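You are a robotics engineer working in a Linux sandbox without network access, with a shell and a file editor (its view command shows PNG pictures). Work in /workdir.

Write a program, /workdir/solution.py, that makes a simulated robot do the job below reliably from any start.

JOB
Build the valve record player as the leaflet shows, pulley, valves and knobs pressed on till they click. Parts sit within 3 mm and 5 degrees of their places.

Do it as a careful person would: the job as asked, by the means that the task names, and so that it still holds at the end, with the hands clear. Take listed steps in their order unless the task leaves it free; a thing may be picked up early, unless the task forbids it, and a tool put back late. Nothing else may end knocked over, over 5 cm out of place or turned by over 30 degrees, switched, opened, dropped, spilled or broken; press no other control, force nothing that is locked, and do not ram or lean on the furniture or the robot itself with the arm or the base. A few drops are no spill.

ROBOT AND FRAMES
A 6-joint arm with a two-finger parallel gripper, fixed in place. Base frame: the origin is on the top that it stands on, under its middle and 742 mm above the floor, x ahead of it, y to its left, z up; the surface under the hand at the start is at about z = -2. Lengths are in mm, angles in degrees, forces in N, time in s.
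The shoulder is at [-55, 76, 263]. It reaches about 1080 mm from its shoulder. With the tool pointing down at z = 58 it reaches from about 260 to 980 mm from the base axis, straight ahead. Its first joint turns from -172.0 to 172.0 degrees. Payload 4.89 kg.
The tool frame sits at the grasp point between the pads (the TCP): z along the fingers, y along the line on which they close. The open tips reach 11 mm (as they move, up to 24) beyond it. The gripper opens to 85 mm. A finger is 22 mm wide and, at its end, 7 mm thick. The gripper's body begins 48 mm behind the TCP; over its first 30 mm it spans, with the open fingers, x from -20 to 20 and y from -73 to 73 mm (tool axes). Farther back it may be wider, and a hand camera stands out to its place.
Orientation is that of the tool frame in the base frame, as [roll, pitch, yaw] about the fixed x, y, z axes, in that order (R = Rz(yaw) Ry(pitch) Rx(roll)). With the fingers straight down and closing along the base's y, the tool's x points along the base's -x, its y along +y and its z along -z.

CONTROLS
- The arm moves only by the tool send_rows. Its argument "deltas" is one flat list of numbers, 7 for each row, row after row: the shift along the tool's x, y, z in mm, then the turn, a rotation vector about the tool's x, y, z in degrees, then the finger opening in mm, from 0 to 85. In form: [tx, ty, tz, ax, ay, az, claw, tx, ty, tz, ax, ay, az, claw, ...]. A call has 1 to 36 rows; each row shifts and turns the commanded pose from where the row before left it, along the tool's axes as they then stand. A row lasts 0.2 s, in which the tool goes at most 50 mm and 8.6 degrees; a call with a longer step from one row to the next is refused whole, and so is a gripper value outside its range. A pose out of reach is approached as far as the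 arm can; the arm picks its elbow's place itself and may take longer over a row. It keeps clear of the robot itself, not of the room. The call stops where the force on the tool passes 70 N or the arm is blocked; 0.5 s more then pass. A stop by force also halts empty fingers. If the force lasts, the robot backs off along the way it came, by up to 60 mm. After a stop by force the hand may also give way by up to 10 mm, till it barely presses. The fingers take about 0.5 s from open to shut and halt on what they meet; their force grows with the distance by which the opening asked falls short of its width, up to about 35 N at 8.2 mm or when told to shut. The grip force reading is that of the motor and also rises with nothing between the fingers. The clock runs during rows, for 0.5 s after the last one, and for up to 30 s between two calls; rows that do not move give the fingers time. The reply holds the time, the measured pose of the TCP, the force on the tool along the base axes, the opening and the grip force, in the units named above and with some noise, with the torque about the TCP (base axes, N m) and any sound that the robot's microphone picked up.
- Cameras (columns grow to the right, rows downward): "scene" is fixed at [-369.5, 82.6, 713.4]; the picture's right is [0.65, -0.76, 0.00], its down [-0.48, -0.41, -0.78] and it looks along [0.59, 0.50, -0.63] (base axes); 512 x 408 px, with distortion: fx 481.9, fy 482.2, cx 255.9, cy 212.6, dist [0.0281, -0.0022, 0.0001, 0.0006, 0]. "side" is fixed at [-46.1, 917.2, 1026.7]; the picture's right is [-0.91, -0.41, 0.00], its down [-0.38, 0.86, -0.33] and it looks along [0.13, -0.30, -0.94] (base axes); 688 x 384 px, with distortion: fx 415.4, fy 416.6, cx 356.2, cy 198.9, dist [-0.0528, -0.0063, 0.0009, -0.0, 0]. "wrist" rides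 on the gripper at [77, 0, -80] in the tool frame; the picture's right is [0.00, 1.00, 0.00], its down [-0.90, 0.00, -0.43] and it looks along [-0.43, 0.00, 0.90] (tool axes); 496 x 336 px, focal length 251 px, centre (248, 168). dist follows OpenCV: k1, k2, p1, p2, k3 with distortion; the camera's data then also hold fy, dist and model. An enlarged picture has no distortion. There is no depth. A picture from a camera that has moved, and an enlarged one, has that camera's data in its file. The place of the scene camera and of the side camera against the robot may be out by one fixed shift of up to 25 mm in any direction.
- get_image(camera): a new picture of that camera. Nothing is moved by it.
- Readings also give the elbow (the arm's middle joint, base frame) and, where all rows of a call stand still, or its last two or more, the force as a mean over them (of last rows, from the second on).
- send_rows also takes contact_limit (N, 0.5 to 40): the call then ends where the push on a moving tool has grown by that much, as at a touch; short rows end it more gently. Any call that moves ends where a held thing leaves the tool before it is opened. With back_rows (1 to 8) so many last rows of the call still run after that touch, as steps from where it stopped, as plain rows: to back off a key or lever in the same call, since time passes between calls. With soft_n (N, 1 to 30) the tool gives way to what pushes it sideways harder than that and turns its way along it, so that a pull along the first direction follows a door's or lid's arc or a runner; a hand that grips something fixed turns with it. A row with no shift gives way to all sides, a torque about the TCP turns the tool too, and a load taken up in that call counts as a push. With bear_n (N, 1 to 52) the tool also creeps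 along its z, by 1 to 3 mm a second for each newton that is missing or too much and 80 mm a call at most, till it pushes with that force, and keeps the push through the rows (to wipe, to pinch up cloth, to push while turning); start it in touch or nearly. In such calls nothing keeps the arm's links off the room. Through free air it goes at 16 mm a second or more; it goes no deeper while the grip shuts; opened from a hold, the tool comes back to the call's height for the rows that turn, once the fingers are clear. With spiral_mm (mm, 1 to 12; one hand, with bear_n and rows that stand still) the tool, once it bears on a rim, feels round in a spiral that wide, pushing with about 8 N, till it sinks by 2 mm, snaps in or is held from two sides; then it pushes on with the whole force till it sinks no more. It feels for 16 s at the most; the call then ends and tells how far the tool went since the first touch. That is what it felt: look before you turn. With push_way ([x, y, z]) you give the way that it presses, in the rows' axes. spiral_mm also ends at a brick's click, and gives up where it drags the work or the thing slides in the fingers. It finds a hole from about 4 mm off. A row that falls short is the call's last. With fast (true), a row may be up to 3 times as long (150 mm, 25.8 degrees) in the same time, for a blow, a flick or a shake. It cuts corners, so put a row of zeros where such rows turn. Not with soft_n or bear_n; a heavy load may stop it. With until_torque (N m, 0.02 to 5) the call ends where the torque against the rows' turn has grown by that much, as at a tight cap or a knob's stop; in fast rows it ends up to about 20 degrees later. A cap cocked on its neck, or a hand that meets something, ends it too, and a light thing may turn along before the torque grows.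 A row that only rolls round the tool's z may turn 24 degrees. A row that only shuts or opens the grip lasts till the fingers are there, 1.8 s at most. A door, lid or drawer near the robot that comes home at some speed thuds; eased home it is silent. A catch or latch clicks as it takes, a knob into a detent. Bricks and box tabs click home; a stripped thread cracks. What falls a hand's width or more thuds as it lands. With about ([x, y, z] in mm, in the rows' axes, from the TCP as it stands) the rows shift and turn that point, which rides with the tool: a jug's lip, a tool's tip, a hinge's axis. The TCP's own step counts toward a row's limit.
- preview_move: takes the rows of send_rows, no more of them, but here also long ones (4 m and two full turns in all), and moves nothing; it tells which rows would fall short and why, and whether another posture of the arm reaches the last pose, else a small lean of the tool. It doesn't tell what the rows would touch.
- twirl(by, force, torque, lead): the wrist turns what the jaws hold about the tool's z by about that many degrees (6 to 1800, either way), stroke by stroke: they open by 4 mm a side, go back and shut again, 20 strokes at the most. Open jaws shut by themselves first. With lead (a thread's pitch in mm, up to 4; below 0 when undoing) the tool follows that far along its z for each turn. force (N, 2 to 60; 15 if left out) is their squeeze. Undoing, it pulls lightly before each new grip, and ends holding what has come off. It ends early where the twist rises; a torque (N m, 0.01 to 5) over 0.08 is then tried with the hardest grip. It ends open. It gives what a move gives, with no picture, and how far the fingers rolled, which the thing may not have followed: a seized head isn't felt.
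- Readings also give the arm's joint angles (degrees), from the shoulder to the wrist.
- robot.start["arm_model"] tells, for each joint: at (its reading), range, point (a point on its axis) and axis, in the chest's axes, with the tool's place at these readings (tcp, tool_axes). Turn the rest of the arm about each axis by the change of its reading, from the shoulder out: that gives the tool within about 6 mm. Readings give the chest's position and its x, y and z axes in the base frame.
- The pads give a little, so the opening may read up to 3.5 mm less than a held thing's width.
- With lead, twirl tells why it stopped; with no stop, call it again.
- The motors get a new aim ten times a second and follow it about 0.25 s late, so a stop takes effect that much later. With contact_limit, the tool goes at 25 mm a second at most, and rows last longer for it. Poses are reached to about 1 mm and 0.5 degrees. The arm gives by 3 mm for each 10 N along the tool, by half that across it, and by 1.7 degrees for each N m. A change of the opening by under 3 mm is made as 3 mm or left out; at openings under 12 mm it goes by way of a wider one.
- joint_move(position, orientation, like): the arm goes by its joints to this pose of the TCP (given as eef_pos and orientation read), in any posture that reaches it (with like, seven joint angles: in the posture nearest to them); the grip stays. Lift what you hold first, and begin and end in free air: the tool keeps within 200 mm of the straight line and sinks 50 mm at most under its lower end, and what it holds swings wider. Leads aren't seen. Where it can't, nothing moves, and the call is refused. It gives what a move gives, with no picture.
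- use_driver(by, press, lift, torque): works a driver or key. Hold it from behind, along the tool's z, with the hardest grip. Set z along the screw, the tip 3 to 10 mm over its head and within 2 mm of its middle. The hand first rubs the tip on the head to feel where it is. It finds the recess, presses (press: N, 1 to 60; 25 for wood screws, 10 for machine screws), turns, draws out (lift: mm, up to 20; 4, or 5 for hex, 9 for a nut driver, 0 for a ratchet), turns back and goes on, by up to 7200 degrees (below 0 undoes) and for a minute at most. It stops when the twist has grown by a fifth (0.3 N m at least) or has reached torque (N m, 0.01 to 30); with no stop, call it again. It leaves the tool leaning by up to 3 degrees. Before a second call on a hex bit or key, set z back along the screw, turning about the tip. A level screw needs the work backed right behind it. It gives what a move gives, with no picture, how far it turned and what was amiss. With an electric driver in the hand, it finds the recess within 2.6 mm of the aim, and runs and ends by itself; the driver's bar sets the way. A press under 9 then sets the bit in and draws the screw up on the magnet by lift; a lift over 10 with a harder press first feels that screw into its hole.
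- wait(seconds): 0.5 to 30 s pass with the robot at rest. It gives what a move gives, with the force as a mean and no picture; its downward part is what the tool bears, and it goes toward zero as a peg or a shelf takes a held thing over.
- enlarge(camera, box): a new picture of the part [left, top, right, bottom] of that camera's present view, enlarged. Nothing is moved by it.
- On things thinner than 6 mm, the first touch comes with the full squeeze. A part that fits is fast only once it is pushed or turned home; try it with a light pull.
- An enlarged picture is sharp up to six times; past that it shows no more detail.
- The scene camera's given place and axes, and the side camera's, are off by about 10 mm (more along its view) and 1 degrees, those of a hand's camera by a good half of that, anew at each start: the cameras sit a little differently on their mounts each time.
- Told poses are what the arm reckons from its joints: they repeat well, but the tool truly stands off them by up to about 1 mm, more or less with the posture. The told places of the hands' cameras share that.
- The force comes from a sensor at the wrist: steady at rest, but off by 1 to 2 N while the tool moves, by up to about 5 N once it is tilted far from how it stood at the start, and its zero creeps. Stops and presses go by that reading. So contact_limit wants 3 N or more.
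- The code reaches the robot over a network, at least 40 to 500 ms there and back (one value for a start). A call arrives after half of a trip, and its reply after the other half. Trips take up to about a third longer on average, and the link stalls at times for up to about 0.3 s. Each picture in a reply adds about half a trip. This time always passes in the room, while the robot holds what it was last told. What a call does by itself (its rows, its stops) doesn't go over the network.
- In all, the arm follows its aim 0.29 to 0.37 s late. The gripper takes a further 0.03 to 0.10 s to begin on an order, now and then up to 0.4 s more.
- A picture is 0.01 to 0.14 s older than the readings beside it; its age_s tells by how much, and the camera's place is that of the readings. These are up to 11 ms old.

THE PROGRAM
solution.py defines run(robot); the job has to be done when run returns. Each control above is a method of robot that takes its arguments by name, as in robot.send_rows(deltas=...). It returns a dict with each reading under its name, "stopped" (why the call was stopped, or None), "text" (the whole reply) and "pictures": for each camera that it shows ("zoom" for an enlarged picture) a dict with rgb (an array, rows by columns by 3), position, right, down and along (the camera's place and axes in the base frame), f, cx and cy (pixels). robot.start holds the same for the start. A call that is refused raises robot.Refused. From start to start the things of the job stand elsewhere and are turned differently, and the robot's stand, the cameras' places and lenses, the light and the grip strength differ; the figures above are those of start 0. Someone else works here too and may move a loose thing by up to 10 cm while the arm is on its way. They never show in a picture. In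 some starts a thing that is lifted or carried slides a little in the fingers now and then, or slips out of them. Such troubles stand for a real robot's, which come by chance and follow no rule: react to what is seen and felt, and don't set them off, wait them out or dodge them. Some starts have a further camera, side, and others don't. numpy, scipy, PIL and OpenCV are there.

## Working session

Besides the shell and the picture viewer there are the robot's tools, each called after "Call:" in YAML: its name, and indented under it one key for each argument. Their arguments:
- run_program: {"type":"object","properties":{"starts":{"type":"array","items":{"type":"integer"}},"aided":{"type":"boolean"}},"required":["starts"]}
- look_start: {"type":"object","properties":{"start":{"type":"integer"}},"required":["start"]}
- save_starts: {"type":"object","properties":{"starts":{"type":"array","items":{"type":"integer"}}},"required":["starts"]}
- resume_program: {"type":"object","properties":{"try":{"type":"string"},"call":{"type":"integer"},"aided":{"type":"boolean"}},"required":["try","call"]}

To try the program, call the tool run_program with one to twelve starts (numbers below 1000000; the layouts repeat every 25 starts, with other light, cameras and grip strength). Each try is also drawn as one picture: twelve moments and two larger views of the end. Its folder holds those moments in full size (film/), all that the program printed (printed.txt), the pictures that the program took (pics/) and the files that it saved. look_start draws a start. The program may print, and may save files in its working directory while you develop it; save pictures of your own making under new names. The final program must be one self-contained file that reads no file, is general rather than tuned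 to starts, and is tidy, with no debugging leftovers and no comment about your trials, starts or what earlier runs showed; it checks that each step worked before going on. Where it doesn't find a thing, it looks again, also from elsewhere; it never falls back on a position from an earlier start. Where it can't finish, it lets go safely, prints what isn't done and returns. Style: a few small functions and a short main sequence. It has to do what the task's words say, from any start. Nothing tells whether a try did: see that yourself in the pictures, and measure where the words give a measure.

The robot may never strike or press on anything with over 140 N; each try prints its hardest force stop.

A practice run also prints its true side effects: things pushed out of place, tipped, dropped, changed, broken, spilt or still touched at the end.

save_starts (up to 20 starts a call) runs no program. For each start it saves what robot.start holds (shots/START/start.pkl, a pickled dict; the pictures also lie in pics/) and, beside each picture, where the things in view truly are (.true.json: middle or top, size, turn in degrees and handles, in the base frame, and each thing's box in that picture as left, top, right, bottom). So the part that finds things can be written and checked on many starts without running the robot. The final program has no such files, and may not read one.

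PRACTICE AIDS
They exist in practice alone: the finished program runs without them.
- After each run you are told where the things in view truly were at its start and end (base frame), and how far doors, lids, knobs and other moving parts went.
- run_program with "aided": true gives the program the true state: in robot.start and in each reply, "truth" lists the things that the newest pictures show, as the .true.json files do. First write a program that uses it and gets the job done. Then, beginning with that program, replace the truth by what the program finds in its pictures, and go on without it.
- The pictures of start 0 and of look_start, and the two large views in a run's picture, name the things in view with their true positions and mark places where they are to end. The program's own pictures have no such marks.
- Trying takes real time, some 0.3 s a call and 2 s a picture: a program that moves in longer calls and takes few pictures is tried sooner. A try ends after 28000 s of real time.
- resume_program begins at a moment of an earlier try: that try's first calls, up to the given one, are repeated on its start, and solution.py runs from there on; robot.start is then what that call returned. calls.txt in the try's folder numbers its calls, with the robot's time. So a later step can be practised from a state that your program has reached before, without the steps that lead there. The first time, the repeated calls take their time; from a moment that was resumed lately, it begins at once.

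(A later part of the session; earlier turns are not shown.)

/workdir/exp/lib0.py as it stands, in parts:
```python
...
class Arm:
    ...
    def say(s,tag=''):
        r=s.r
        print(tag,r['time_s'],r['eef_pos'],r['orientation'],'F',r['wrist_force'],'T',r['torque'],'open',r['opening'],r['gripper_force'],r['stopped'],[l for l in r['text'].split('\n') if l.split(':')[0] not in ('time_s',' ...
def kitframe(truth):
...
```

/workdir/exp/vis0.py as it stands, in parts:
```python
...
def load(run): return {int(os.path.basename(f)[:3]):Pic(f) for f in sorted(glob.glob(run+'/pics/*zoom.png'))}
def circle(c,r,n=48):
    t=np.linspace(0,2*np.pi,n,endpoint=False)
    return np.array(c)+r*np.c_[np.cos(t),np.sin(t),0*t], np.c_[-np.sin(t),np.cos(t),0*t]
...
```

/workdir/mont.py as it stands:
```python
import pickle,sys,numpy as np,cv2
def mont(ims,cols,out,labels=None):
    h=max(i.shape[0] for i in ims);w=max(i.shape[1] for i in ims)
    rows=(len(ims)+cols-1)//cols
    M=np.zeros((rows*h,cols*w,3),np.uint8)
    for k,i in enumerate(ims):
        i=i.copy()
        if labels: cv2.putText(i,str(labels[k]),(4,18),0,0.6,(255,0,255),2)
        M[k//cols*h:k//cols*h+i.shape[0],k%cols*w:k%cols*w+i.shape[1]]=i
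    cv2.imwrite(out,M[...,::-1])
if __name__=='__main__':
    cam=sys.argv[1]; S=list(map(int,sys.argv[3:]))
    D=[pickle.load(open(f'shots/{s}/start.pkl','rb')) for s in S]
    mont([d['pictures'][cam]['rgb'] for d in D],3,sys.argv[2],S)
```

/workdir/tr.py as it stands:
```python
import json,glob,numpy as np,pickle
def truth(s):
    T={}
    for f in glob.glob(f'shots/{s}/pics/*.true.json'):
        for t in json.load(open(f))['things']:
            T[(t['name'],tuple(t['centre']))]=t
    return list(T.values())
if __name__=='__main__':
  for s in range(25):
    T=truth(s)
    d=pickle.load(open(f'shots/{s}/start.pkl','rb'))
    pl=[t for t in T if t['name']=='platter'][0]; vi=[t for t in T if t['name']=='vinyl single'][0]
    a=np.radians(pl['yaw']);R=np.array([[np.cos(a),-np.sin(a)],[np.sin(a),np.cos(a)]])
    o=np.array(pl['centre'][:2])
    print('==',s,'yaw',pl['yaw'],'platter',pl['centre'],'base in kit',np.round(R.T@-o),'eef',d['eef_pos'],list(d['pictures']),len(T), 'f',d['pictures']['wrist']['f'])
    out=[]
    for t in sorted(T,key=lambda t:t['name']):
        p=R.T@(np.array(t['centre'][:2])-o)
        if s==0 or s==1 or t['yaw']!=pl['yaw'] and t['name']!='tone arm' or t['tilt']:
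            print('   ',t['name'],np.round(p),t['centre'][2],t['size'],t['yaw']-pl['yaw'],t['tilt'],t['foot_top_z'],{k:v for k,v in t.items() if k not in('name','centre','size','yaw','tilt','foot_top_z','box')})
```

View /workdir/v/a.png

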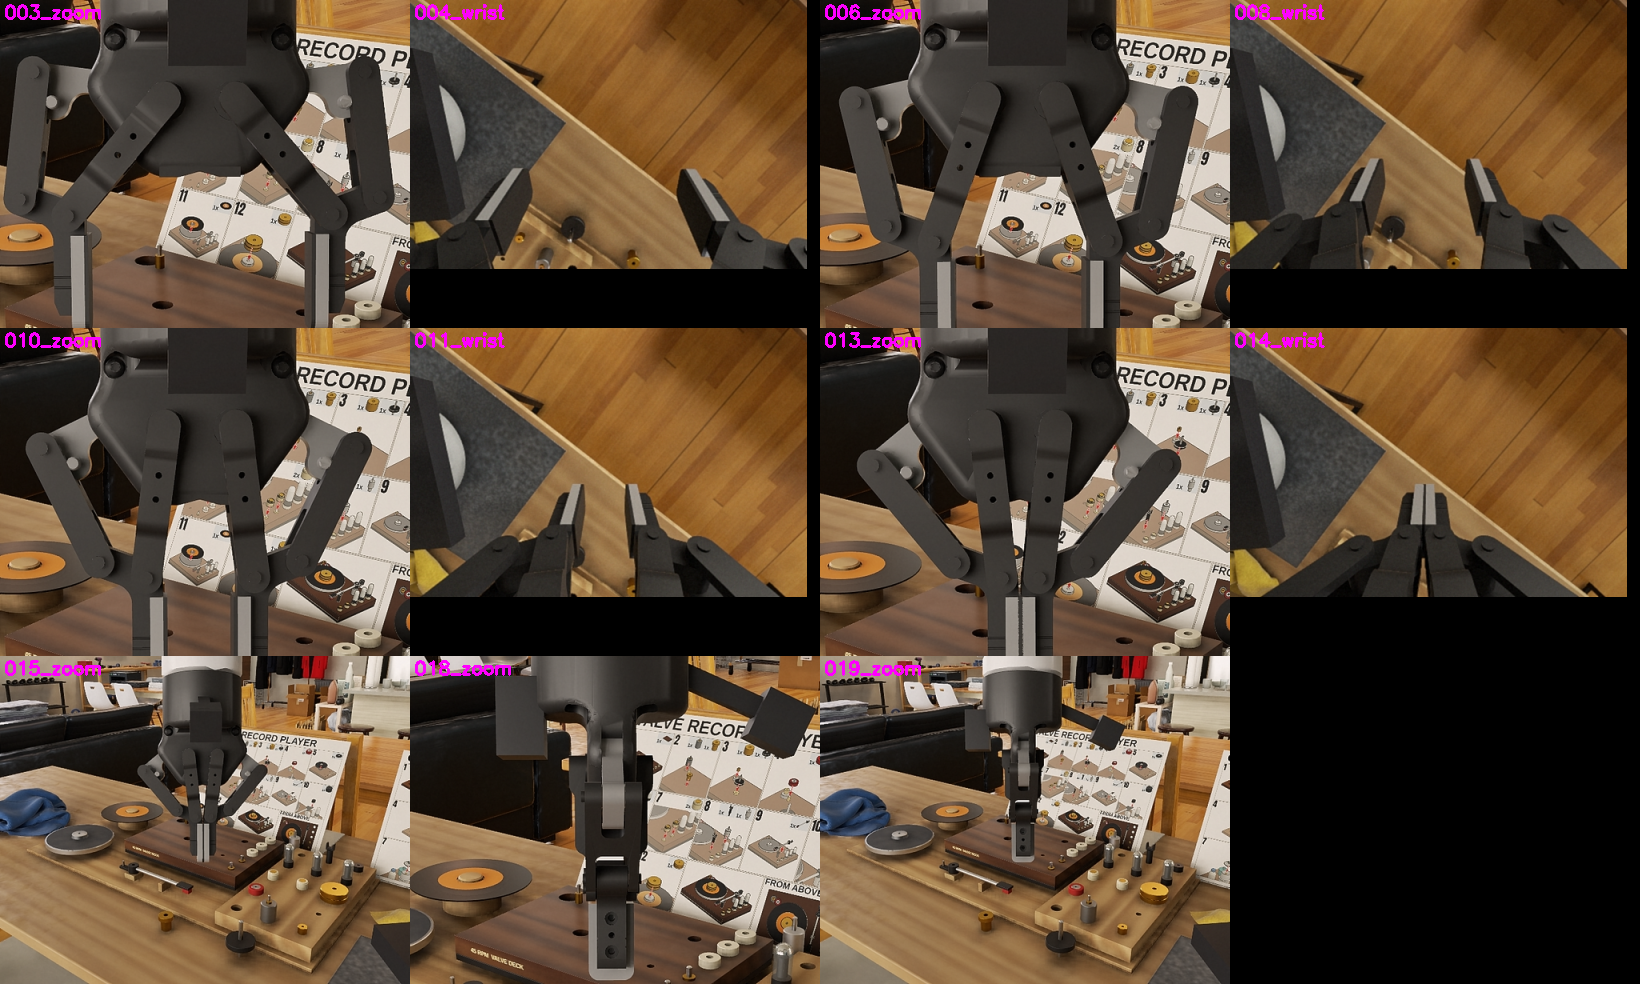

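View /workdir/v/b.png

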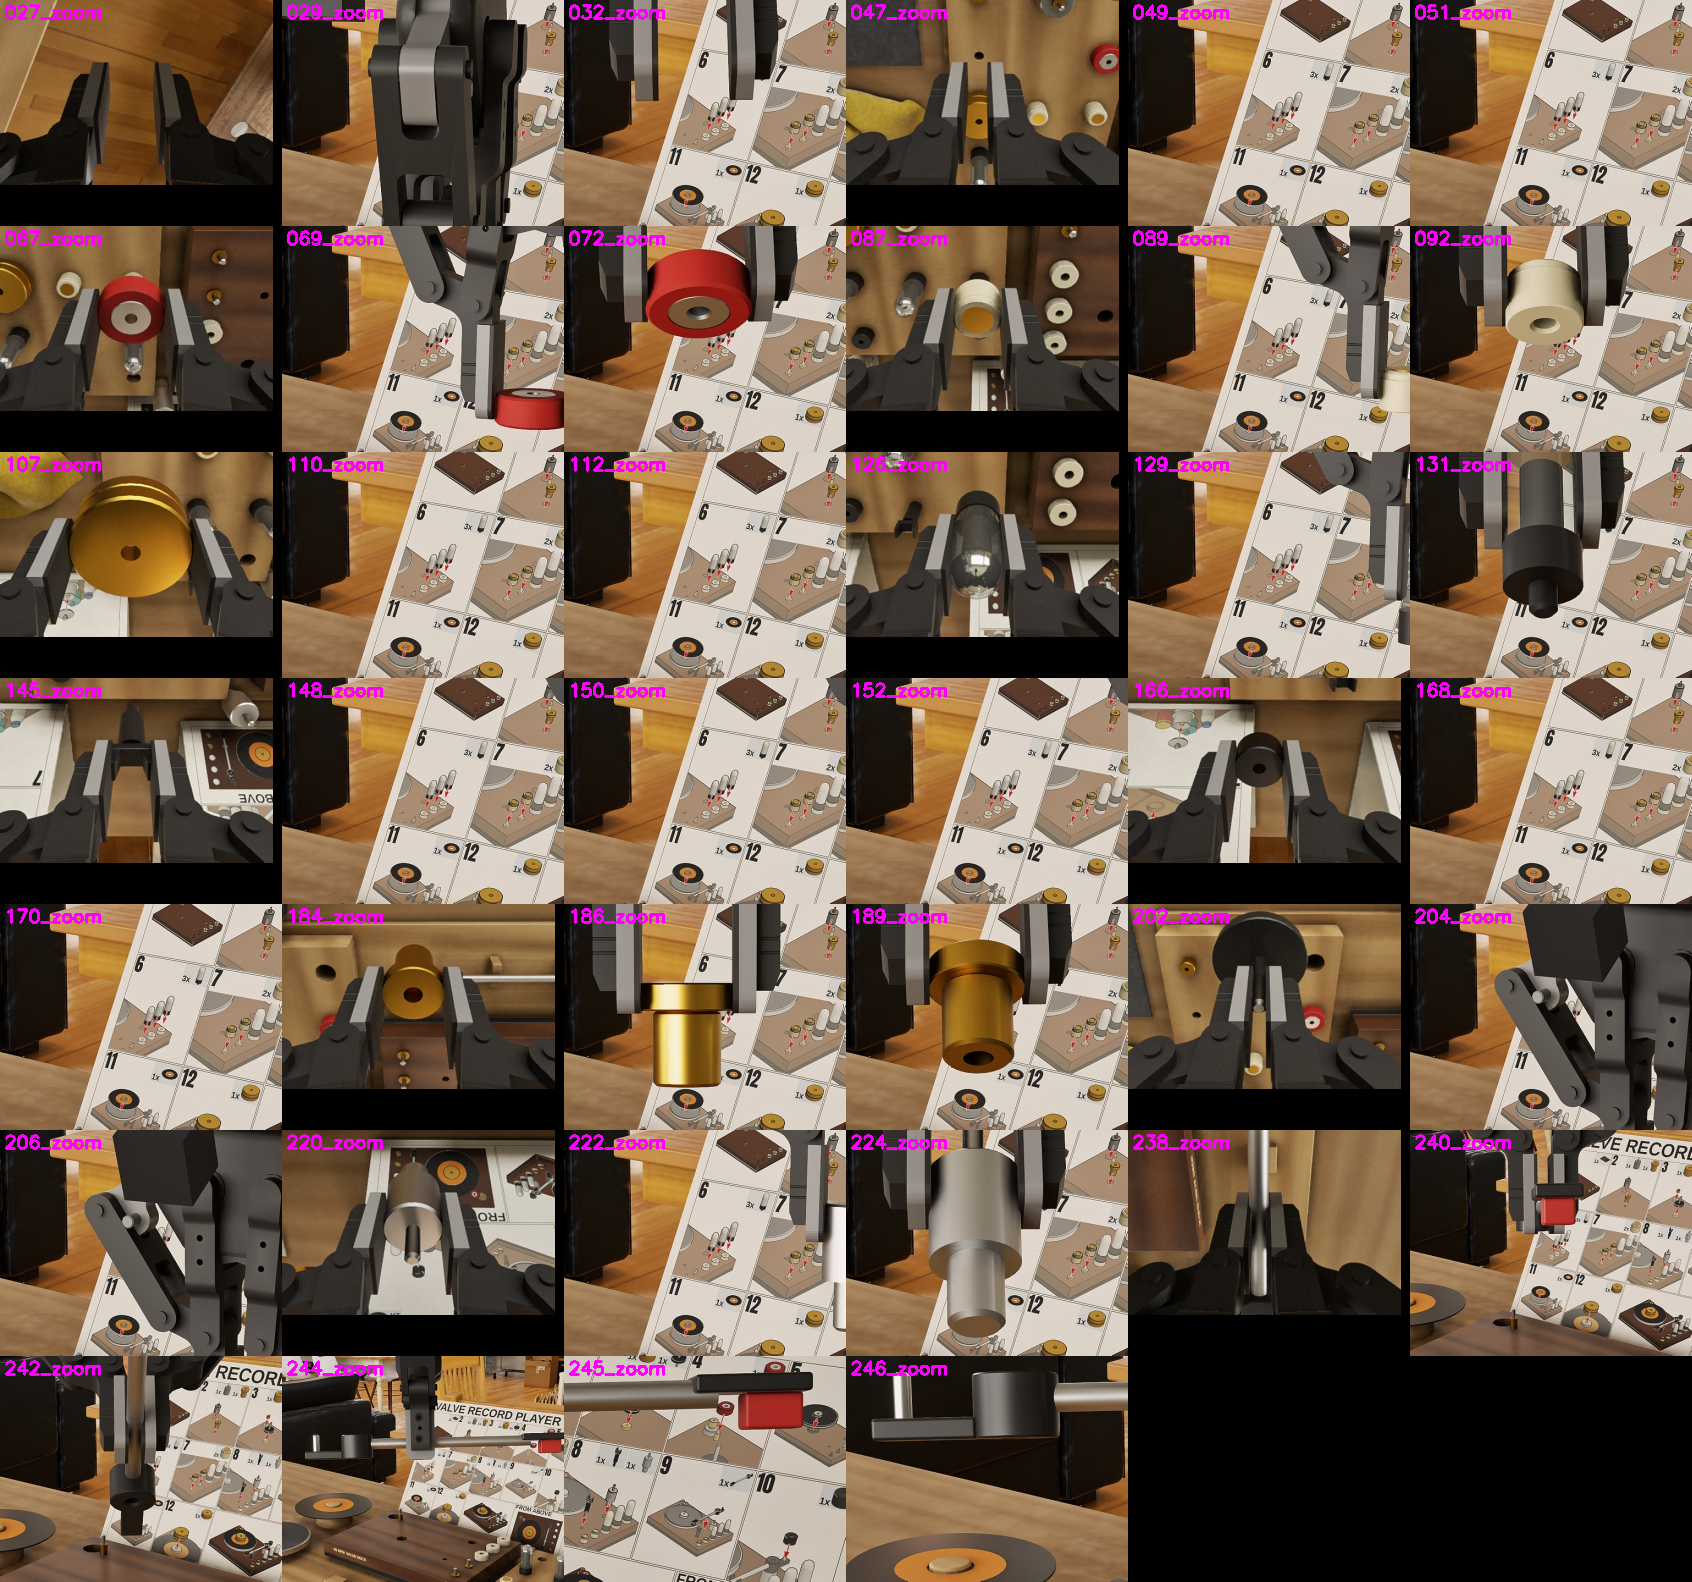

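```bash
cd /workdir; grep -o "out of reach.*" runs/006_start20/printed.txt; python3 - <<'E'
import pickle,numpy as np
np.set_printoptions(suppress=True,precision=1)
for s in (0,1,20):
    print(pickle.load(open(f'shots/{s}/start.pkl','rb'))['arm_model'])
from tr import truth
for s in range(25):
    T={t['name']:np.array(t['centre']) for t in truth(s)}
    print(s,[ (n[-6:],round(np.hypot(T[n][0]-60,T[n][1]))) for n in('platter','vinyl single','motor pulley','record weight','counterweight')],T['motor pulley'],T['record weight'],T['counterweight'])
E
python3 - <<'E'
import cv2,pickle
from mont import mont
I=[]
for s,b in((13,(260,0,460,150)),(15,(312,30,512,180)),(10,(250,0,450,150)),(5,(312,100,512,250))):
    i=pickle.load(open(f'shots/{s}/start.pkl','rb'))['pictures']['scene']['rgb'][b[1]:b[3],b[0]:b[2]]
    I.append(cv2.resize(i,None,fx=3,fy=3,interpolation=cv2.INTER_CUBIC))
mont(I,2,'v/a.png')
E
```

```text
out of reach, approached as far as the arm can: row 1 (row 1: the arm would meet the robot's body; short by 23.0 mm and 8.0 degrees)"]
out of reach, approached as far as the arm can: row 1 (row 1: the arm would meet the robot's body; short by 34.0 mm and 0.0 degrees)"]
out of reach, approached as far as the arm can: row 1 (row 1: the arm would meet the robot's body; short by 22.0 mm and 0.0 degrees)"]
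{'at': [56.8, 10.3, 0.0, 97.75, 108.03, 89.97, 56.83], 'range': [[-170.0, 170.0], [-95.0, 112.0], [0.0, 0.0], [2.0, 164.0], [-66.0, 273.0], [-170.0, 170.0], [-175.0, 175.0]], 'point': [[60.0, 0.0, 0.0], [-55.5, 75.6, 0.0], [-55.5, 75.6, 0.0], [95.7, 67.4, 418.2], [299.8, 379.3, 296.7], [193.5, 448.8, 296.7], [248.2, 532.5, 196.7]], 'axis': [[0.0, 0.0, 1.0], [-0.8368, 0.5475, 0.0], [0.0, 0.0, 0.0], [-0.8368, 0.5475, 0.0], [0.8368, -0.5475, 0.0], [-0.5475, -0.8368, 0.0004], [-0.0006, -0.0001, -1.0]], 'slides': [False, False, False, False, False, False, False], 'tcp': [248.1, 532.5, 54.7], 'tool_axes': [[-1.0, 0.0005, 0.0006], [0.0005, 1.0, -0.0001], [-0.0006, -0.0001, -1.0]]}
{'at': [-27.92, -3.7, 0.0, 108.62, 104.86, 90.01, -27.89], 'range': [[-170.0, 170.0], [-95.0, 112.0], [0.0, 0.0], [2.0, 164.0], [-66.0, 273.0], [-170.0, 170.0], [-175.0, 175.0]], 'point': [[60.0, 0.0, 0.0], [124.6, 121.9, 0.0], [124.6, 121.9, 0.0], [39.1, 19.0, 424.2], [373.8, -158.4, 323.2], [433.2, -46.2, 323.2], [521.5, -92.9, 223.1]], 'axis': [[0.0, 0.0, 1.0], [0.4683, 0.8836, 0.0], [0.0, 0.0, 0.0], [0.4683, 0.8836, 0.0], [-0.4683, -0.8836, 0.0], [-0.8836, 0.4683, 0.0011], [-0.0011, 0.0004, -1.0]], 'slides': [False, False, False, False, False, False, False], 'tcp': [521.3, -92.9, 81.0], 'tool_axes': [[-1.0, 0.0005, 0.0011], [0.0005, 1.0, 0.0004], [-0.0011, 0.0004, -1.0]]}
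{'at': [63.31, -5.04, 0.0, 106.89, 101.79, 90.0, 63.32], 'range': [[-170.0, 170.0], [-95.0, 112.0], [0.0, 0.0], [2.0, 164.0], [-66.0, 273.0], [-170.0, 170.0], [-175.0, 175.0]], 'point': [[60.0, 0.0, 0.0], [-63.3, 62.0, 0.0], [-63.3, 62.0, 0.0], [37.0, -30.2, 423.4], [209.3, 312.6, 342.9], [95.9, 369.6, 342.9], [140.7, 458.9, 242.8]], 'axis': [[0.0, 0.0, 1.0], [-0.8934, 0.4492, 0.0], [0.0, 0.0, 0.0], [-0.8934, 0.4492, 0.0], [0.8934, -0.4492, 0.0], [-0.4492, -0.8934, 0.001], [-0.0004, -0.0009, -1.0]], 'slides': [False, False, False, False, False, False, False], 'tcp': [140.7, 458.8, 100.8], 'tool_axes': [[-1.0, 0.0003, 0.0004], [0.0003, 1.0, -0.0009], [-0.0004, -0.0009, -1.0]]}
0 [('latter', 919), ('single', 946), ('pulley', 289), ('weight', 316), ('weight', 396)] [ 70. 289.  41.] [209. 279.  45.] [349. 270.  42.]
1 [('latter', 912), ('single', 954), ('pulley', 283), ('weight', 344), ('weight', 443)] [287. 169.  41.] [395.  80.  45.] [503.  -9.  42.]
2 [('latter', 924), ('single', 958), ('pulley', 293), ('weight', 337), ('weight', 423)] [265. 210.  41.] [374. 122.  45.] [482.  33.  42.]
3 [('latter', 955), ('single', 977), ('pulley', 326), ('weight', 344), ('weight', 411)] [ 48. 326.  41.] [188. 319.  45.] [328. 312.  42.]
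4 [('latter', 898), ('single', 932), ('pulley', 266), ('weight', 314), ('weight', 407)] [ 72. 266.  41.] [211. 275.  45.] [351. 285.  42.]
5 [('latter', 935), ('single', 973), ('pulley', 304), ('weight', 357), ('weight', 449)] [ 90. 303.  41.] [230. 314.  45.] [369. 326.  42.]
6 [('latter', 943), ('single', 964), ('pulley', 314), ('weight', 330), ('weight', 398)] [ 52. 314.  41.] [191. 303.  45.] [331. 292.  42.]
7 [('latter', 918), ('single', 938), ('pulley', 292), ('weight', 303), ('weight', 372)] [227. 239.  41.] [328. 142.  45.] [429.  45.  42.]
8 [('latter', 900), ('single', 922), ('pulley', 272), ('weight', 290), ('weight', 366)] [233. 210.  41.] [329. 108.  45.] [426.   6.  42.]
9 [('latter', 933), ('single', 969), ('pulley', 302), ('weight', 349), ('weight', 437)] [ 62. 302.  41.] [201. 319.  45.] [340. 336.  42.]
10 [('latter', 976), ('single', 1013), ('pulley', 345), ('weight', 393), ('weight', 479)] [120. 340.  41.] [260. 338.  45.] [400. 337.  42.]
11 [('latter', 927), ('single', 953), ('pulley', 295), ('weight', 326), ('weight', 404)] [246. 229.  41.] [354. 140.  45.] [461.  51.  42.]
12 [('latter', 933), ('single', 968), ('pulley', 301), ('weight', 347), ('weight', 435)] [ 62. 301.  41.] [201. 317.  45.] [340. 333.  42.]
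13 [('latter', 910), ('single', 955), ('pulley', 283), ('weight', 348), ('weight', 449)] [313. 126.  41.] [407.  22.  45.] [502. -81.  42.]
14 [('latter', 934), ('single', 972), ('pulley', 304), ('weight', 353), ('weight', 444)] [ 86. 303.  41.] [226. 312.  45.] [366. 322.  42.]
15 [('latter', 876), ('single', 903), ('pulley', 246), ('weight', 277), ('weight', 363)] [ 67. 246.  41.] [206. 235.  45.] [346. 224.  42.]
16 [('latter', 926), ('single', 951), ('pulley', 296), ('weight', 321), ('weight', 397)] [ 80. 295.  41.] [219. 279.  45.] [358. 262.  42.]
17 [('latter', 932), ('single', 972), ('pulley', 302), ('weight', 358), ('weight', 452)] [ 86. 301.  41.] [225. 318.  45.] [364. 334.  42.]
18 [('latter', 916), ('single', 947), ('pulley', 285), ('weight', 324), ('weight', 411)] [ 82. 284.  41.] [222. 281.  45.] [362. 279.  42.]
19 [('latter', 904), ('single', 948), ('pulley', 276), ('weight', 343), ('weight', 445)] [311. 115.  41.] [403.   9.  45.] [494. -97.  42.]
20 [('latter', 901), ('single', 927), ('pulley', 270), ('weight', 299), ('weight', 380)] [235. 206.  41.] [338. 110.  45.] [440.  14.  42.]
21 [('latter', 954), ('single', 991), ('pulley', 324), ('weight', 373), ('weight', 461)] [ 78. 323.  41.] [217. 338.  45.] [356. 353.  42.]
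22 [('latter', 915), ('single', 948), ('pulley', 283), ('weight', 327), ('weight', 414)] [101. 280.  41.] [241. 272.  45.] [380. 263.  42.]
23 [('latter', 908), ('single', 957), ('pulley', 285), ('weight', 359), ('weight', 465)] [327.  99.  41.] [419.  -7.  45.] [ 511. -112.   42.]
24 [('latter', 930), ('single', 966), ('pulley', 299), ('weight', 346), ('weight', 435)] [103. 296.  41.] [243. 294.  45.] [383. 292.  42.]
```

View /workdir/v/a.png

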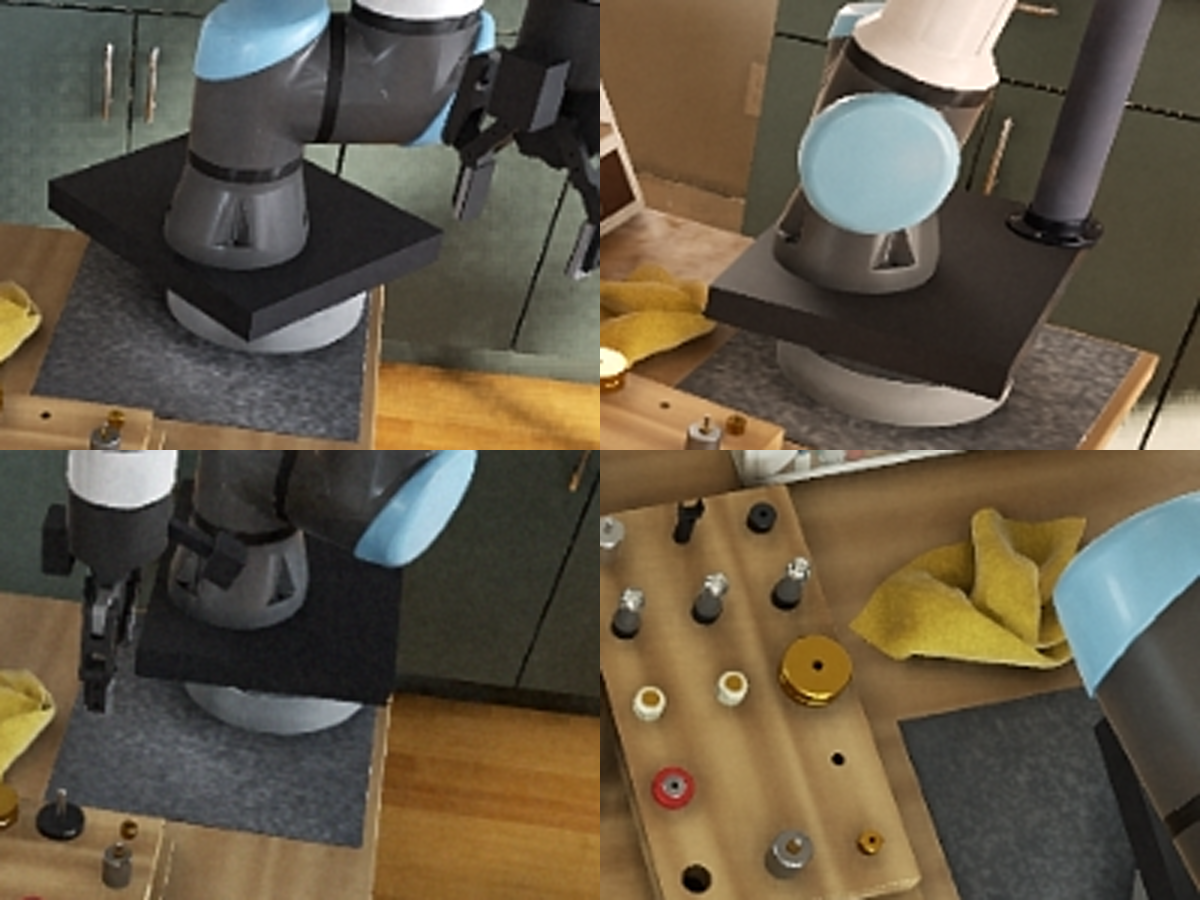

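```bash
cd /workdir; mkdir -p src; cat > src/a_geom.py <<'E'
"""Builds the valve record player in the leaflet's order.

The kit is described by simple solids. They are fitted to edges in the hand camera's pictures (to
find a part, to see how it sits in the fingers, to find its seat and to check the result), and they
are the obstacles when a grip or a viewpoint is chosen. Poses are 4 x 4 matrices in the base frame,
lengths are in mm and angles in degrees.
"""
from dataclasses import dataclass
from functools import lru_cache
from itertools import product

import cv2
import numpy as np
from numpy.linalg import inv, norm
from scipy.optimize import least_squares
from scipy.spatial.transform import Rotation

X, Y, Z = np.eye(3)


class Trouble(Exception):
    """A step did not work out."""


# ---------------------------------------------------------------- poses

def unit(v):
    return v / np.maximum(norm(v, axis=-1, keepdims=True), 1e-9)


def shift(*v):
    pose = np.eye(4)
    pose[:3, 3] = np.ravel(v)
    return pose


def turn(vector):
    pose = np.eye(4)
    pose[:3, :3] = cv2.Rodrigues(np.radians(np.asarray(vector, float)))[0]
    return pose


def turn_of(pose):
    return Rotation.from_matrix(pose[:3, :3]).as_rotvec(degrees=True)


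def carry(pose, points):
    return np.asarray(points, float) @ pose[:3, :3].T + pose[:3, 3]


def place(pose):
    return pose[:3, 3]


def heading(v):
    return np.degrees(np.arctan2(v[1], v[0]))


def wrap(angle):
    return (angle + 180) % 360 - 180


def swing(a, b):
    """The shortest turn that takes direction a to direction b, as a rotation vector."""
    axis = np.cross(a, b)
    return unit(axis if norm(axis) > 1e-6 else Y) * np.degrees(np.arctan2(norm(axis), a @ b))


def tilt(pose):
    return norm(swing(pose[:3, 2], Z))


def nudge(pose, step):
    """The pose, shifted by step[:3] and turned about its own origin by step[3:], in base axes."""
    return shift(place(pose) + step[:3]) @ turn(step[3:6]) @ shift(-place(pose)) @ pose


# ---------------------------------------------------------------- solids

def line(a, b):
    count = int(np.clip(norm(b - a) / 1.2, 2, 40))
    along = (np.arange(count)[:, None] + 0.5) / count
    return a + along * (b - a), np.tile(unit(b - a), (count, 1))


class Lathe:
    """A turned solid, given by the corners (radius, height) of its outline from the foot up."""

    def __init__(self, *outline, at=np.eye(4)):
        self.r, self.z = np.array(outline, float).T
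        self.at = at
        self.low = np.array([-self.r.max(), -self.r.max(), self.z[0]])
        self.high = np.array([self.r.max(), self.r.max(), self.z[-1]])

    def gap(self, p):
        z = p[..., 2]
        radius = np.interp(np.clip(z, self.z[0] + 1e-3, self.z[-1] - 1e-3), self.z, self.r)
        return np.maximum(np.hypot(p[..., 0], p[..., 1]) - radius, np.maximum(self.z[0] - z, z - self.z[-1]))

    def edges(self, eye):
        for r, z in zip(self.r, self.z):
            a = np.linspace(0, 2 * np.pi, int(np.clip(4 * r, 12, 72)), endpoint=False)
            yield np.c_[r * np.cos(a), r * np.sin(a), z + 0 * a], np.c_[-np.sin(a), np.cos(a), 0 * a]
        for r0, z0, r1, z1 in zip(self.r, self.z, self.r[1:], self.z[1:]):
            if z1 - z0 > 2:
                cosine = (r0 + (eye[2] - z0) * (r1 - r0) / (z1 - z0)) / max(np.hypot(*eye[:2]), 1e-6)
                for side in (-1, 1) if abs(cosine) < 1 else ():
                    a = np.arctan2(eye[1], eye[0]) + side * np.arccos(cosine)
                    out = np.array([np.cos(a), np.sin(a), 0])
                    yield line(r0 * out + z0 * Z, r1 * out + z1 * Z)


class Box:
    def __init__(self, xs, ys, zs, at=np.eye(4)):
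        self.low, self.high = np.sort(np.array([xs, ys, zs], float)).T
        self.at = at

    def gap(self, p):
        return np.maximum(self.low - p, p - self.high).max(-1)

    def edges(self, eye):
        for corner in product((0, 1), repeat=3):
            start = np.where(corner, self.high, self.low)
            for axis in np.eye(3)[np.equal(corner, 0)]:
                yield line(start, start + axis * (self.high - self.low))


def posed(solids, pose):
    return [(solid, pose @ solid.at) for solid in solids]


def gaps(bodies, points, far=12.0):
    """How far each point lies outside the nearest of the posed solids, up to far."""
    flat = points.reshape(-1, 3)
    result = np.full(len(flat), far)
    corners = np.array(list(product(*zip(flat.min(0), flat.max(0)))))
    for solid, pose in bodies:
        back = inv(pose)
        hull = carry(back, corners)
        if (hull.min(0) < solid.high + far).all() and (hull.max(0) > solid.low - far).all():
            result = np.minimum(result, solid.gap(carry(back, flat)))
    return result.reshape(points.shape[:-1])


def in_sight(points, eye, bodies):
    depths = np.r_[0.4, 0.8, 1.3, 2, 3, 4.5, 6:30:2, 30:130:4]
    rays = points[:, None] + depths[:, None] * unit(eye - points)[:, None]
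    return gaps(bodies, rays, 0.0).min(1) > -0.04
E
cat > src/c_vision.py <<'E'


# ---------------------------------------------------------------- pictures

class View:
    """A picture with its camera; mount corrects the camera's told pose."""

    def __init__(self, picture, mount=np.eye(4), screens=()):
        axes = np.array([picture[k] for k in ("right", "down", "along")]).T
        self.told = shift(picture["position"]) @ turn(turn_of(axes))
        self.pose = self.told @ mount
        self.f = picture["f"]
        self.centre = np.array([picture["cx"], picture["cy"]]) - 0.5
        self.rgb = np.asarray(picture["rgb"], np.float32)
        self.tone = cv2.GaussianBlur(np.sqrt(self.rgb + 12), (0, 0), 0.8)
        self.screens = list(screens)

    def pixels(self, points):
        q = carry(inv(self.pose), points)
        return q[..., :2] / np.maximum(q[..., 2:], 1) * self.f + self.centre

    def on_level(self, pixel, z):
        ray = self.pose[:3, :3] @ np.r_[(pixel - self.centre) / self.f, 1]
        return place(self.pose) + ray * (z - self.pose[2, 3]) / min(ray[2], -0.05)

    def scale(self, point):
        return self.f / carry(inv(self.pose), point)[2]

    def shows(self, pixels, margin=3):
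        return ((pixels > margin) & (pixels < np.array(self.rgb.shape[1::-1]) - 1 - margin)).all(-1)

    def outline(self, solids, pose, others=()):
        """The edge points of a model that this view should show, with their pixels and normals."""
        bodies, eye = posed(solids, pose), place(self.pose)
        pieces = [(carry(at, p), t @ at[:3, :3].T) for s, at in bodies for p, t in s.edges(carry(inv(at), eye))]
        points, tangents = map(np.concatenate, zip(*pieces))
        pixels = self.pixels(points)
        seen = self.shows(pixels) & in_sight(points, eye, bodies + self.screens + list(others))
        along = unit(self.pixels(points + 0.1 * tangents) - pixels)
        return points[seen], pixels[seen], (along[:, ::-1] * [1, -1])[seen]

    def edge_field(self, blur):
        """The edges' strength (0 to 1) and doubled direction, as two channels."""
        tone = cv2.GaussianBlur(self.tone, (0, 0), blur)
        gx, gy = (cv2.Sobel(tone, -1, *way) * np.hypot(blur, 1) / 8 for way in ((1, 0), (0, 1)))
        xx, xy, yy = (gx * gx).sum(2), (gx * gy).sum(2), (gy * gy).sum(2)
        return np.dstack([xx - yy, 2 * xy]) / (xx + yy + 0.25)[..., None]

    def nearest_edges(self, pixels, normals, reach):
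        """For each pixel: the way along its normal to the likeliest edge, and that edge's weight."""
        steps = np.arange(-np.ceil(reach) - 2, np.ceil(reach) + 3)
        across = pixels[:, None] + steps[:, None] * normals[:, None]
        along = (normals[:, ::-1] * [1, -1])[:, None]
        strip = sum(sample(self.tone, across + k * along) for k in (-1.5, 0, 1.5)) / 3
        slope = norm(strip[:, 2:] - strip[:, :-2], axis=2)
        before, here, after = slope[:, :-2], slope[:, 1:-1], slope[:, 2:]
        ways = steps[2:-2] + np.clip((before - after) / np.minimum(2 * (before + after) - 4 * here, -1e-6), -1, 1)
        weights = ((here >= before) & (here > after)) * here ** 2 / (here ** 2 + 0.4)
        best = np.arange(len(ways)), (weights * np.exp(-(ways / reach) ** 2)).argmax(1)
        return ways[best], weights[best]


def sample(image, pixels):
    return cv2.remap(image, pixels.astype(np.float32), None, cv2.INTER_LINEAR, borderMode=cv2.BORDER_REPLICATE)


def refine(solids, pose, views, play, others=(), reaches=(1.5, 1.0, 0.6, 0.4, 0.3)):
    """Fits a model to the edges in the views. play: how far it may be off, as for nudge.

    Returns the pose and the share of the model's edges that the pictures confirm."""
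    step, share = np.zeros(6), 0.0
    for reach in reaches:
        now, matches = nudge(pose, step), []
        for view in views:
            points, pixels, normals = view.outline(solids, now, others)
            if len(points) >= 10:
                scale = view.scale(points.mean(0))
                span = max(reach * scale, 1.5)
                ways, weights = view.nearest_edges(pixels, normals, span)
                matches.append((view, carry(inv(now), points), pixels + ways[:, None] * normals, normals / span, weights))
        if not matches:
            return pose, 0.0

        def misses(step):
            return np.concatenate([((view.pixels(carry(nudge(pose, step), points)) - found) * normals).sum(1)
                                   for view, points, found, normals, _ in matches])

        weights = np.concatenate([match[-1] for match in matches])
        for _ in range(4):
            miss = misses(step)
            slopes = np.array([misses(step + 0.01 * e) - miss for e in np.eye(6)]) / 0.01
            trust = slopes * weights / (1 + (2 * miss) ** 2) ** 2
            prior = 1 / np.square(play)
            step = step - np.linalg.solve(trust @ slopes.T + np.diag(prior), trust @ miss + prior * step)
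        share = np.mean(weights * (np.abs(misses(step)) < 0.8))
    return nudge(pose, step), share


def slide(solids, pose, views, fields, offsets):
    """How well the model's edges agree with the views' edge fields at each of the offsets."""
    total = np.zeros(len(offsets))
    for view, field in zip(views, fields):
        points, pixels, normals = view.outline(solids, pose)
        if len(points) >= 10:
            some = slice(None, None, len(points) // 150 + 1)
            middle, (nx, ny) = points.mean(0), normals[some].T
            moves = view.pixels(middle + offsets) - view.pixels(middle)
            found = sample(field, pixels[some] + moves[:, None])
            total += (found[..., 0] * (nx * nx - ny * ny) + found[..., 1] * 2 * nx * ny).mean(1)
    return total / len(views)


def match(solids, guesses, views, radius, play, others=()):
    """The best fit of a model within radius of any of the guessed poses, and its share of edges."""
    pitch = max(radius / 14, 0.4)
    offsets = np.array([(x, y, 0) for x, y in product(np.arange(-radius, radius + 0.01, pitch), repeat=2)])
    fields = [view.edge_field(max(0.6 * pitch * view.scale(place(guesses[0])), 0.7)) for view in views]
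    found = []
    for guess in guesses:
        scores = slide(solids, guess, views, fields, offsets)
        found.append((scores.max(), shift(offsets[scores.argmax()]) @ guess))
    found.sort(key=lambda item: -item[0])
    reaches = np.geomspace(2 * pitch, 0.3, 4 if pitch < 1 else 7)
    return max((refine(solids, pose, views, play, others, reaches) for _, pose in found[:5]), key=lambda fit: fit[1])
E
cat > dev.py <<'E'
import glob,os,json,pickle,time
for f in sorted(glob.glob('/workdir/src/[a-y]_*.py')): exec(compile(open(f).read(),f,'exec'))
from mont import mont
np.set_printoptions(suppress=True,precision=2,linewidth=170)
def pic(run,n,kind='zoom'):
    f=glob.glob(f'/workdir/runs/{run}*/pics/{n:03d}_{kind}.png')[0]
    d=json.load(open(f[:-4]+'.json')); d['rgb']=cv2.imread(f)[...,::-1].copy(); return d
def overlay(v,solids,pose,others=(),k=2,crop=None,gain=1):
    im=cv2.resize(np.clip(255*(v.rgb/255)**(1/gain),0,255).astype(np.uint8),None,fx=k,fy=k,interpolation=cv2.INTER_CUBIC)
    P,px,n=v.outline(solids,pose,others)
    for p in px: cv2.circle(im,tuple(np.round(((p+.5)*k-.5)*16).astype(int).tolist()),12,(0,255,0),-1,cv2.LINE_AA,4)
    if crop and len(px):
        c=((px.min(0)+px.max(0))/2*k); c=np.clip(c,crop/2,np.maximum(np.array(im.shape[1::-1])-crop/2,crop/2)).astype(int)
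        im=im[c[1]-crop//2:c[1]+crop//2,c[0]-crop//2:c[0]+crop//2]
    return im
E
cat > t1.py <<'E'
from dev import *
M=shift(-6.07,-3.44,-1.8)@turn([-0.06,0.27,0.11]); KIT=shift(272.26,661.01,0)@turn(-93.945*Z)
S={'motor':([(13,0),(14,1),(14,31),(13,32),(5,32),(5,37),(2,37),(2,48),(1,49)],42,(320,-177,35)),
'pulley':([(7.2,0),(8,.8),(8,11.2),(7.2,12),(2.3,12)],44,(385,-177,35)),
'idler':([(14,0),(15,1),(15,11),(14,12),(8.8,12),(2.8,12)],46,(255,-107,35)),
'hub':([(25,26),(25,33.5),(24.5,34),(3.6,34),(3.6,69.5),(2,71)],51,(385,-107,9)),
'knob':([(11,0),(11,11),(11,14.5),(9.5,16),(7.2,16)],53,(255,-37,35)),
'weight':([(26,0),(26,9),(26,11),(26,19),(25,20),(4.1,20)],58,(385,-37,35)),
'valve':([(11,8),(11,22),(10.5,22),(10.5,52),(7.4,59),(1,62)],64,(385,33,27)),
'pillar':([(13,20),(13,49),(12,50),(3,50),(3,65.5),(1.5,67)],67,(255,103,15)),
'cw':([(11,0),(11,12.5),(10.5,13),(2.8,13)],71,(385,103,35))}
I=[]
for n,(o,k,p) in S.items():
    v=View(pic('005',k),M); s=[Lathe(*o)]; t=time.time()
    T,sh=match(s,[KIT@shift(p)],[v],4,[3,3,.01,.01,.01,.01])
    print(n,place(inv(KIT)@T)-p,round(sh,2),round(time.time()-t,2))
    I.append(overlay(v,s,T,crop=540,gain=1.4))
mont(I,3,'v/a.png')
E
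python3 t1.py
```

```text
motor [0.04 2.75 0.  ] 0.56 0.06
pulley [ 0.32 -0.62  0.  ] 0.66 0.04
idler [ 0.07 -0.62 -0.  ] 0.87 0.04
hub [-0.12  0.72 -0.  ] 0.69 0.04
knob [-0.25 -0.13 -0.  ] 0.65 0.04
weight [-0.18 -0.47 -0.  ] 0.56 0.04
valve [-0.45 -0.5  -0.  ] 0.61 0.04
pillar [-0.58 -0.43  0.  ] 0.77 0.04
cw [-0.25  0.03 -0.  ] 0.81 0.03
```

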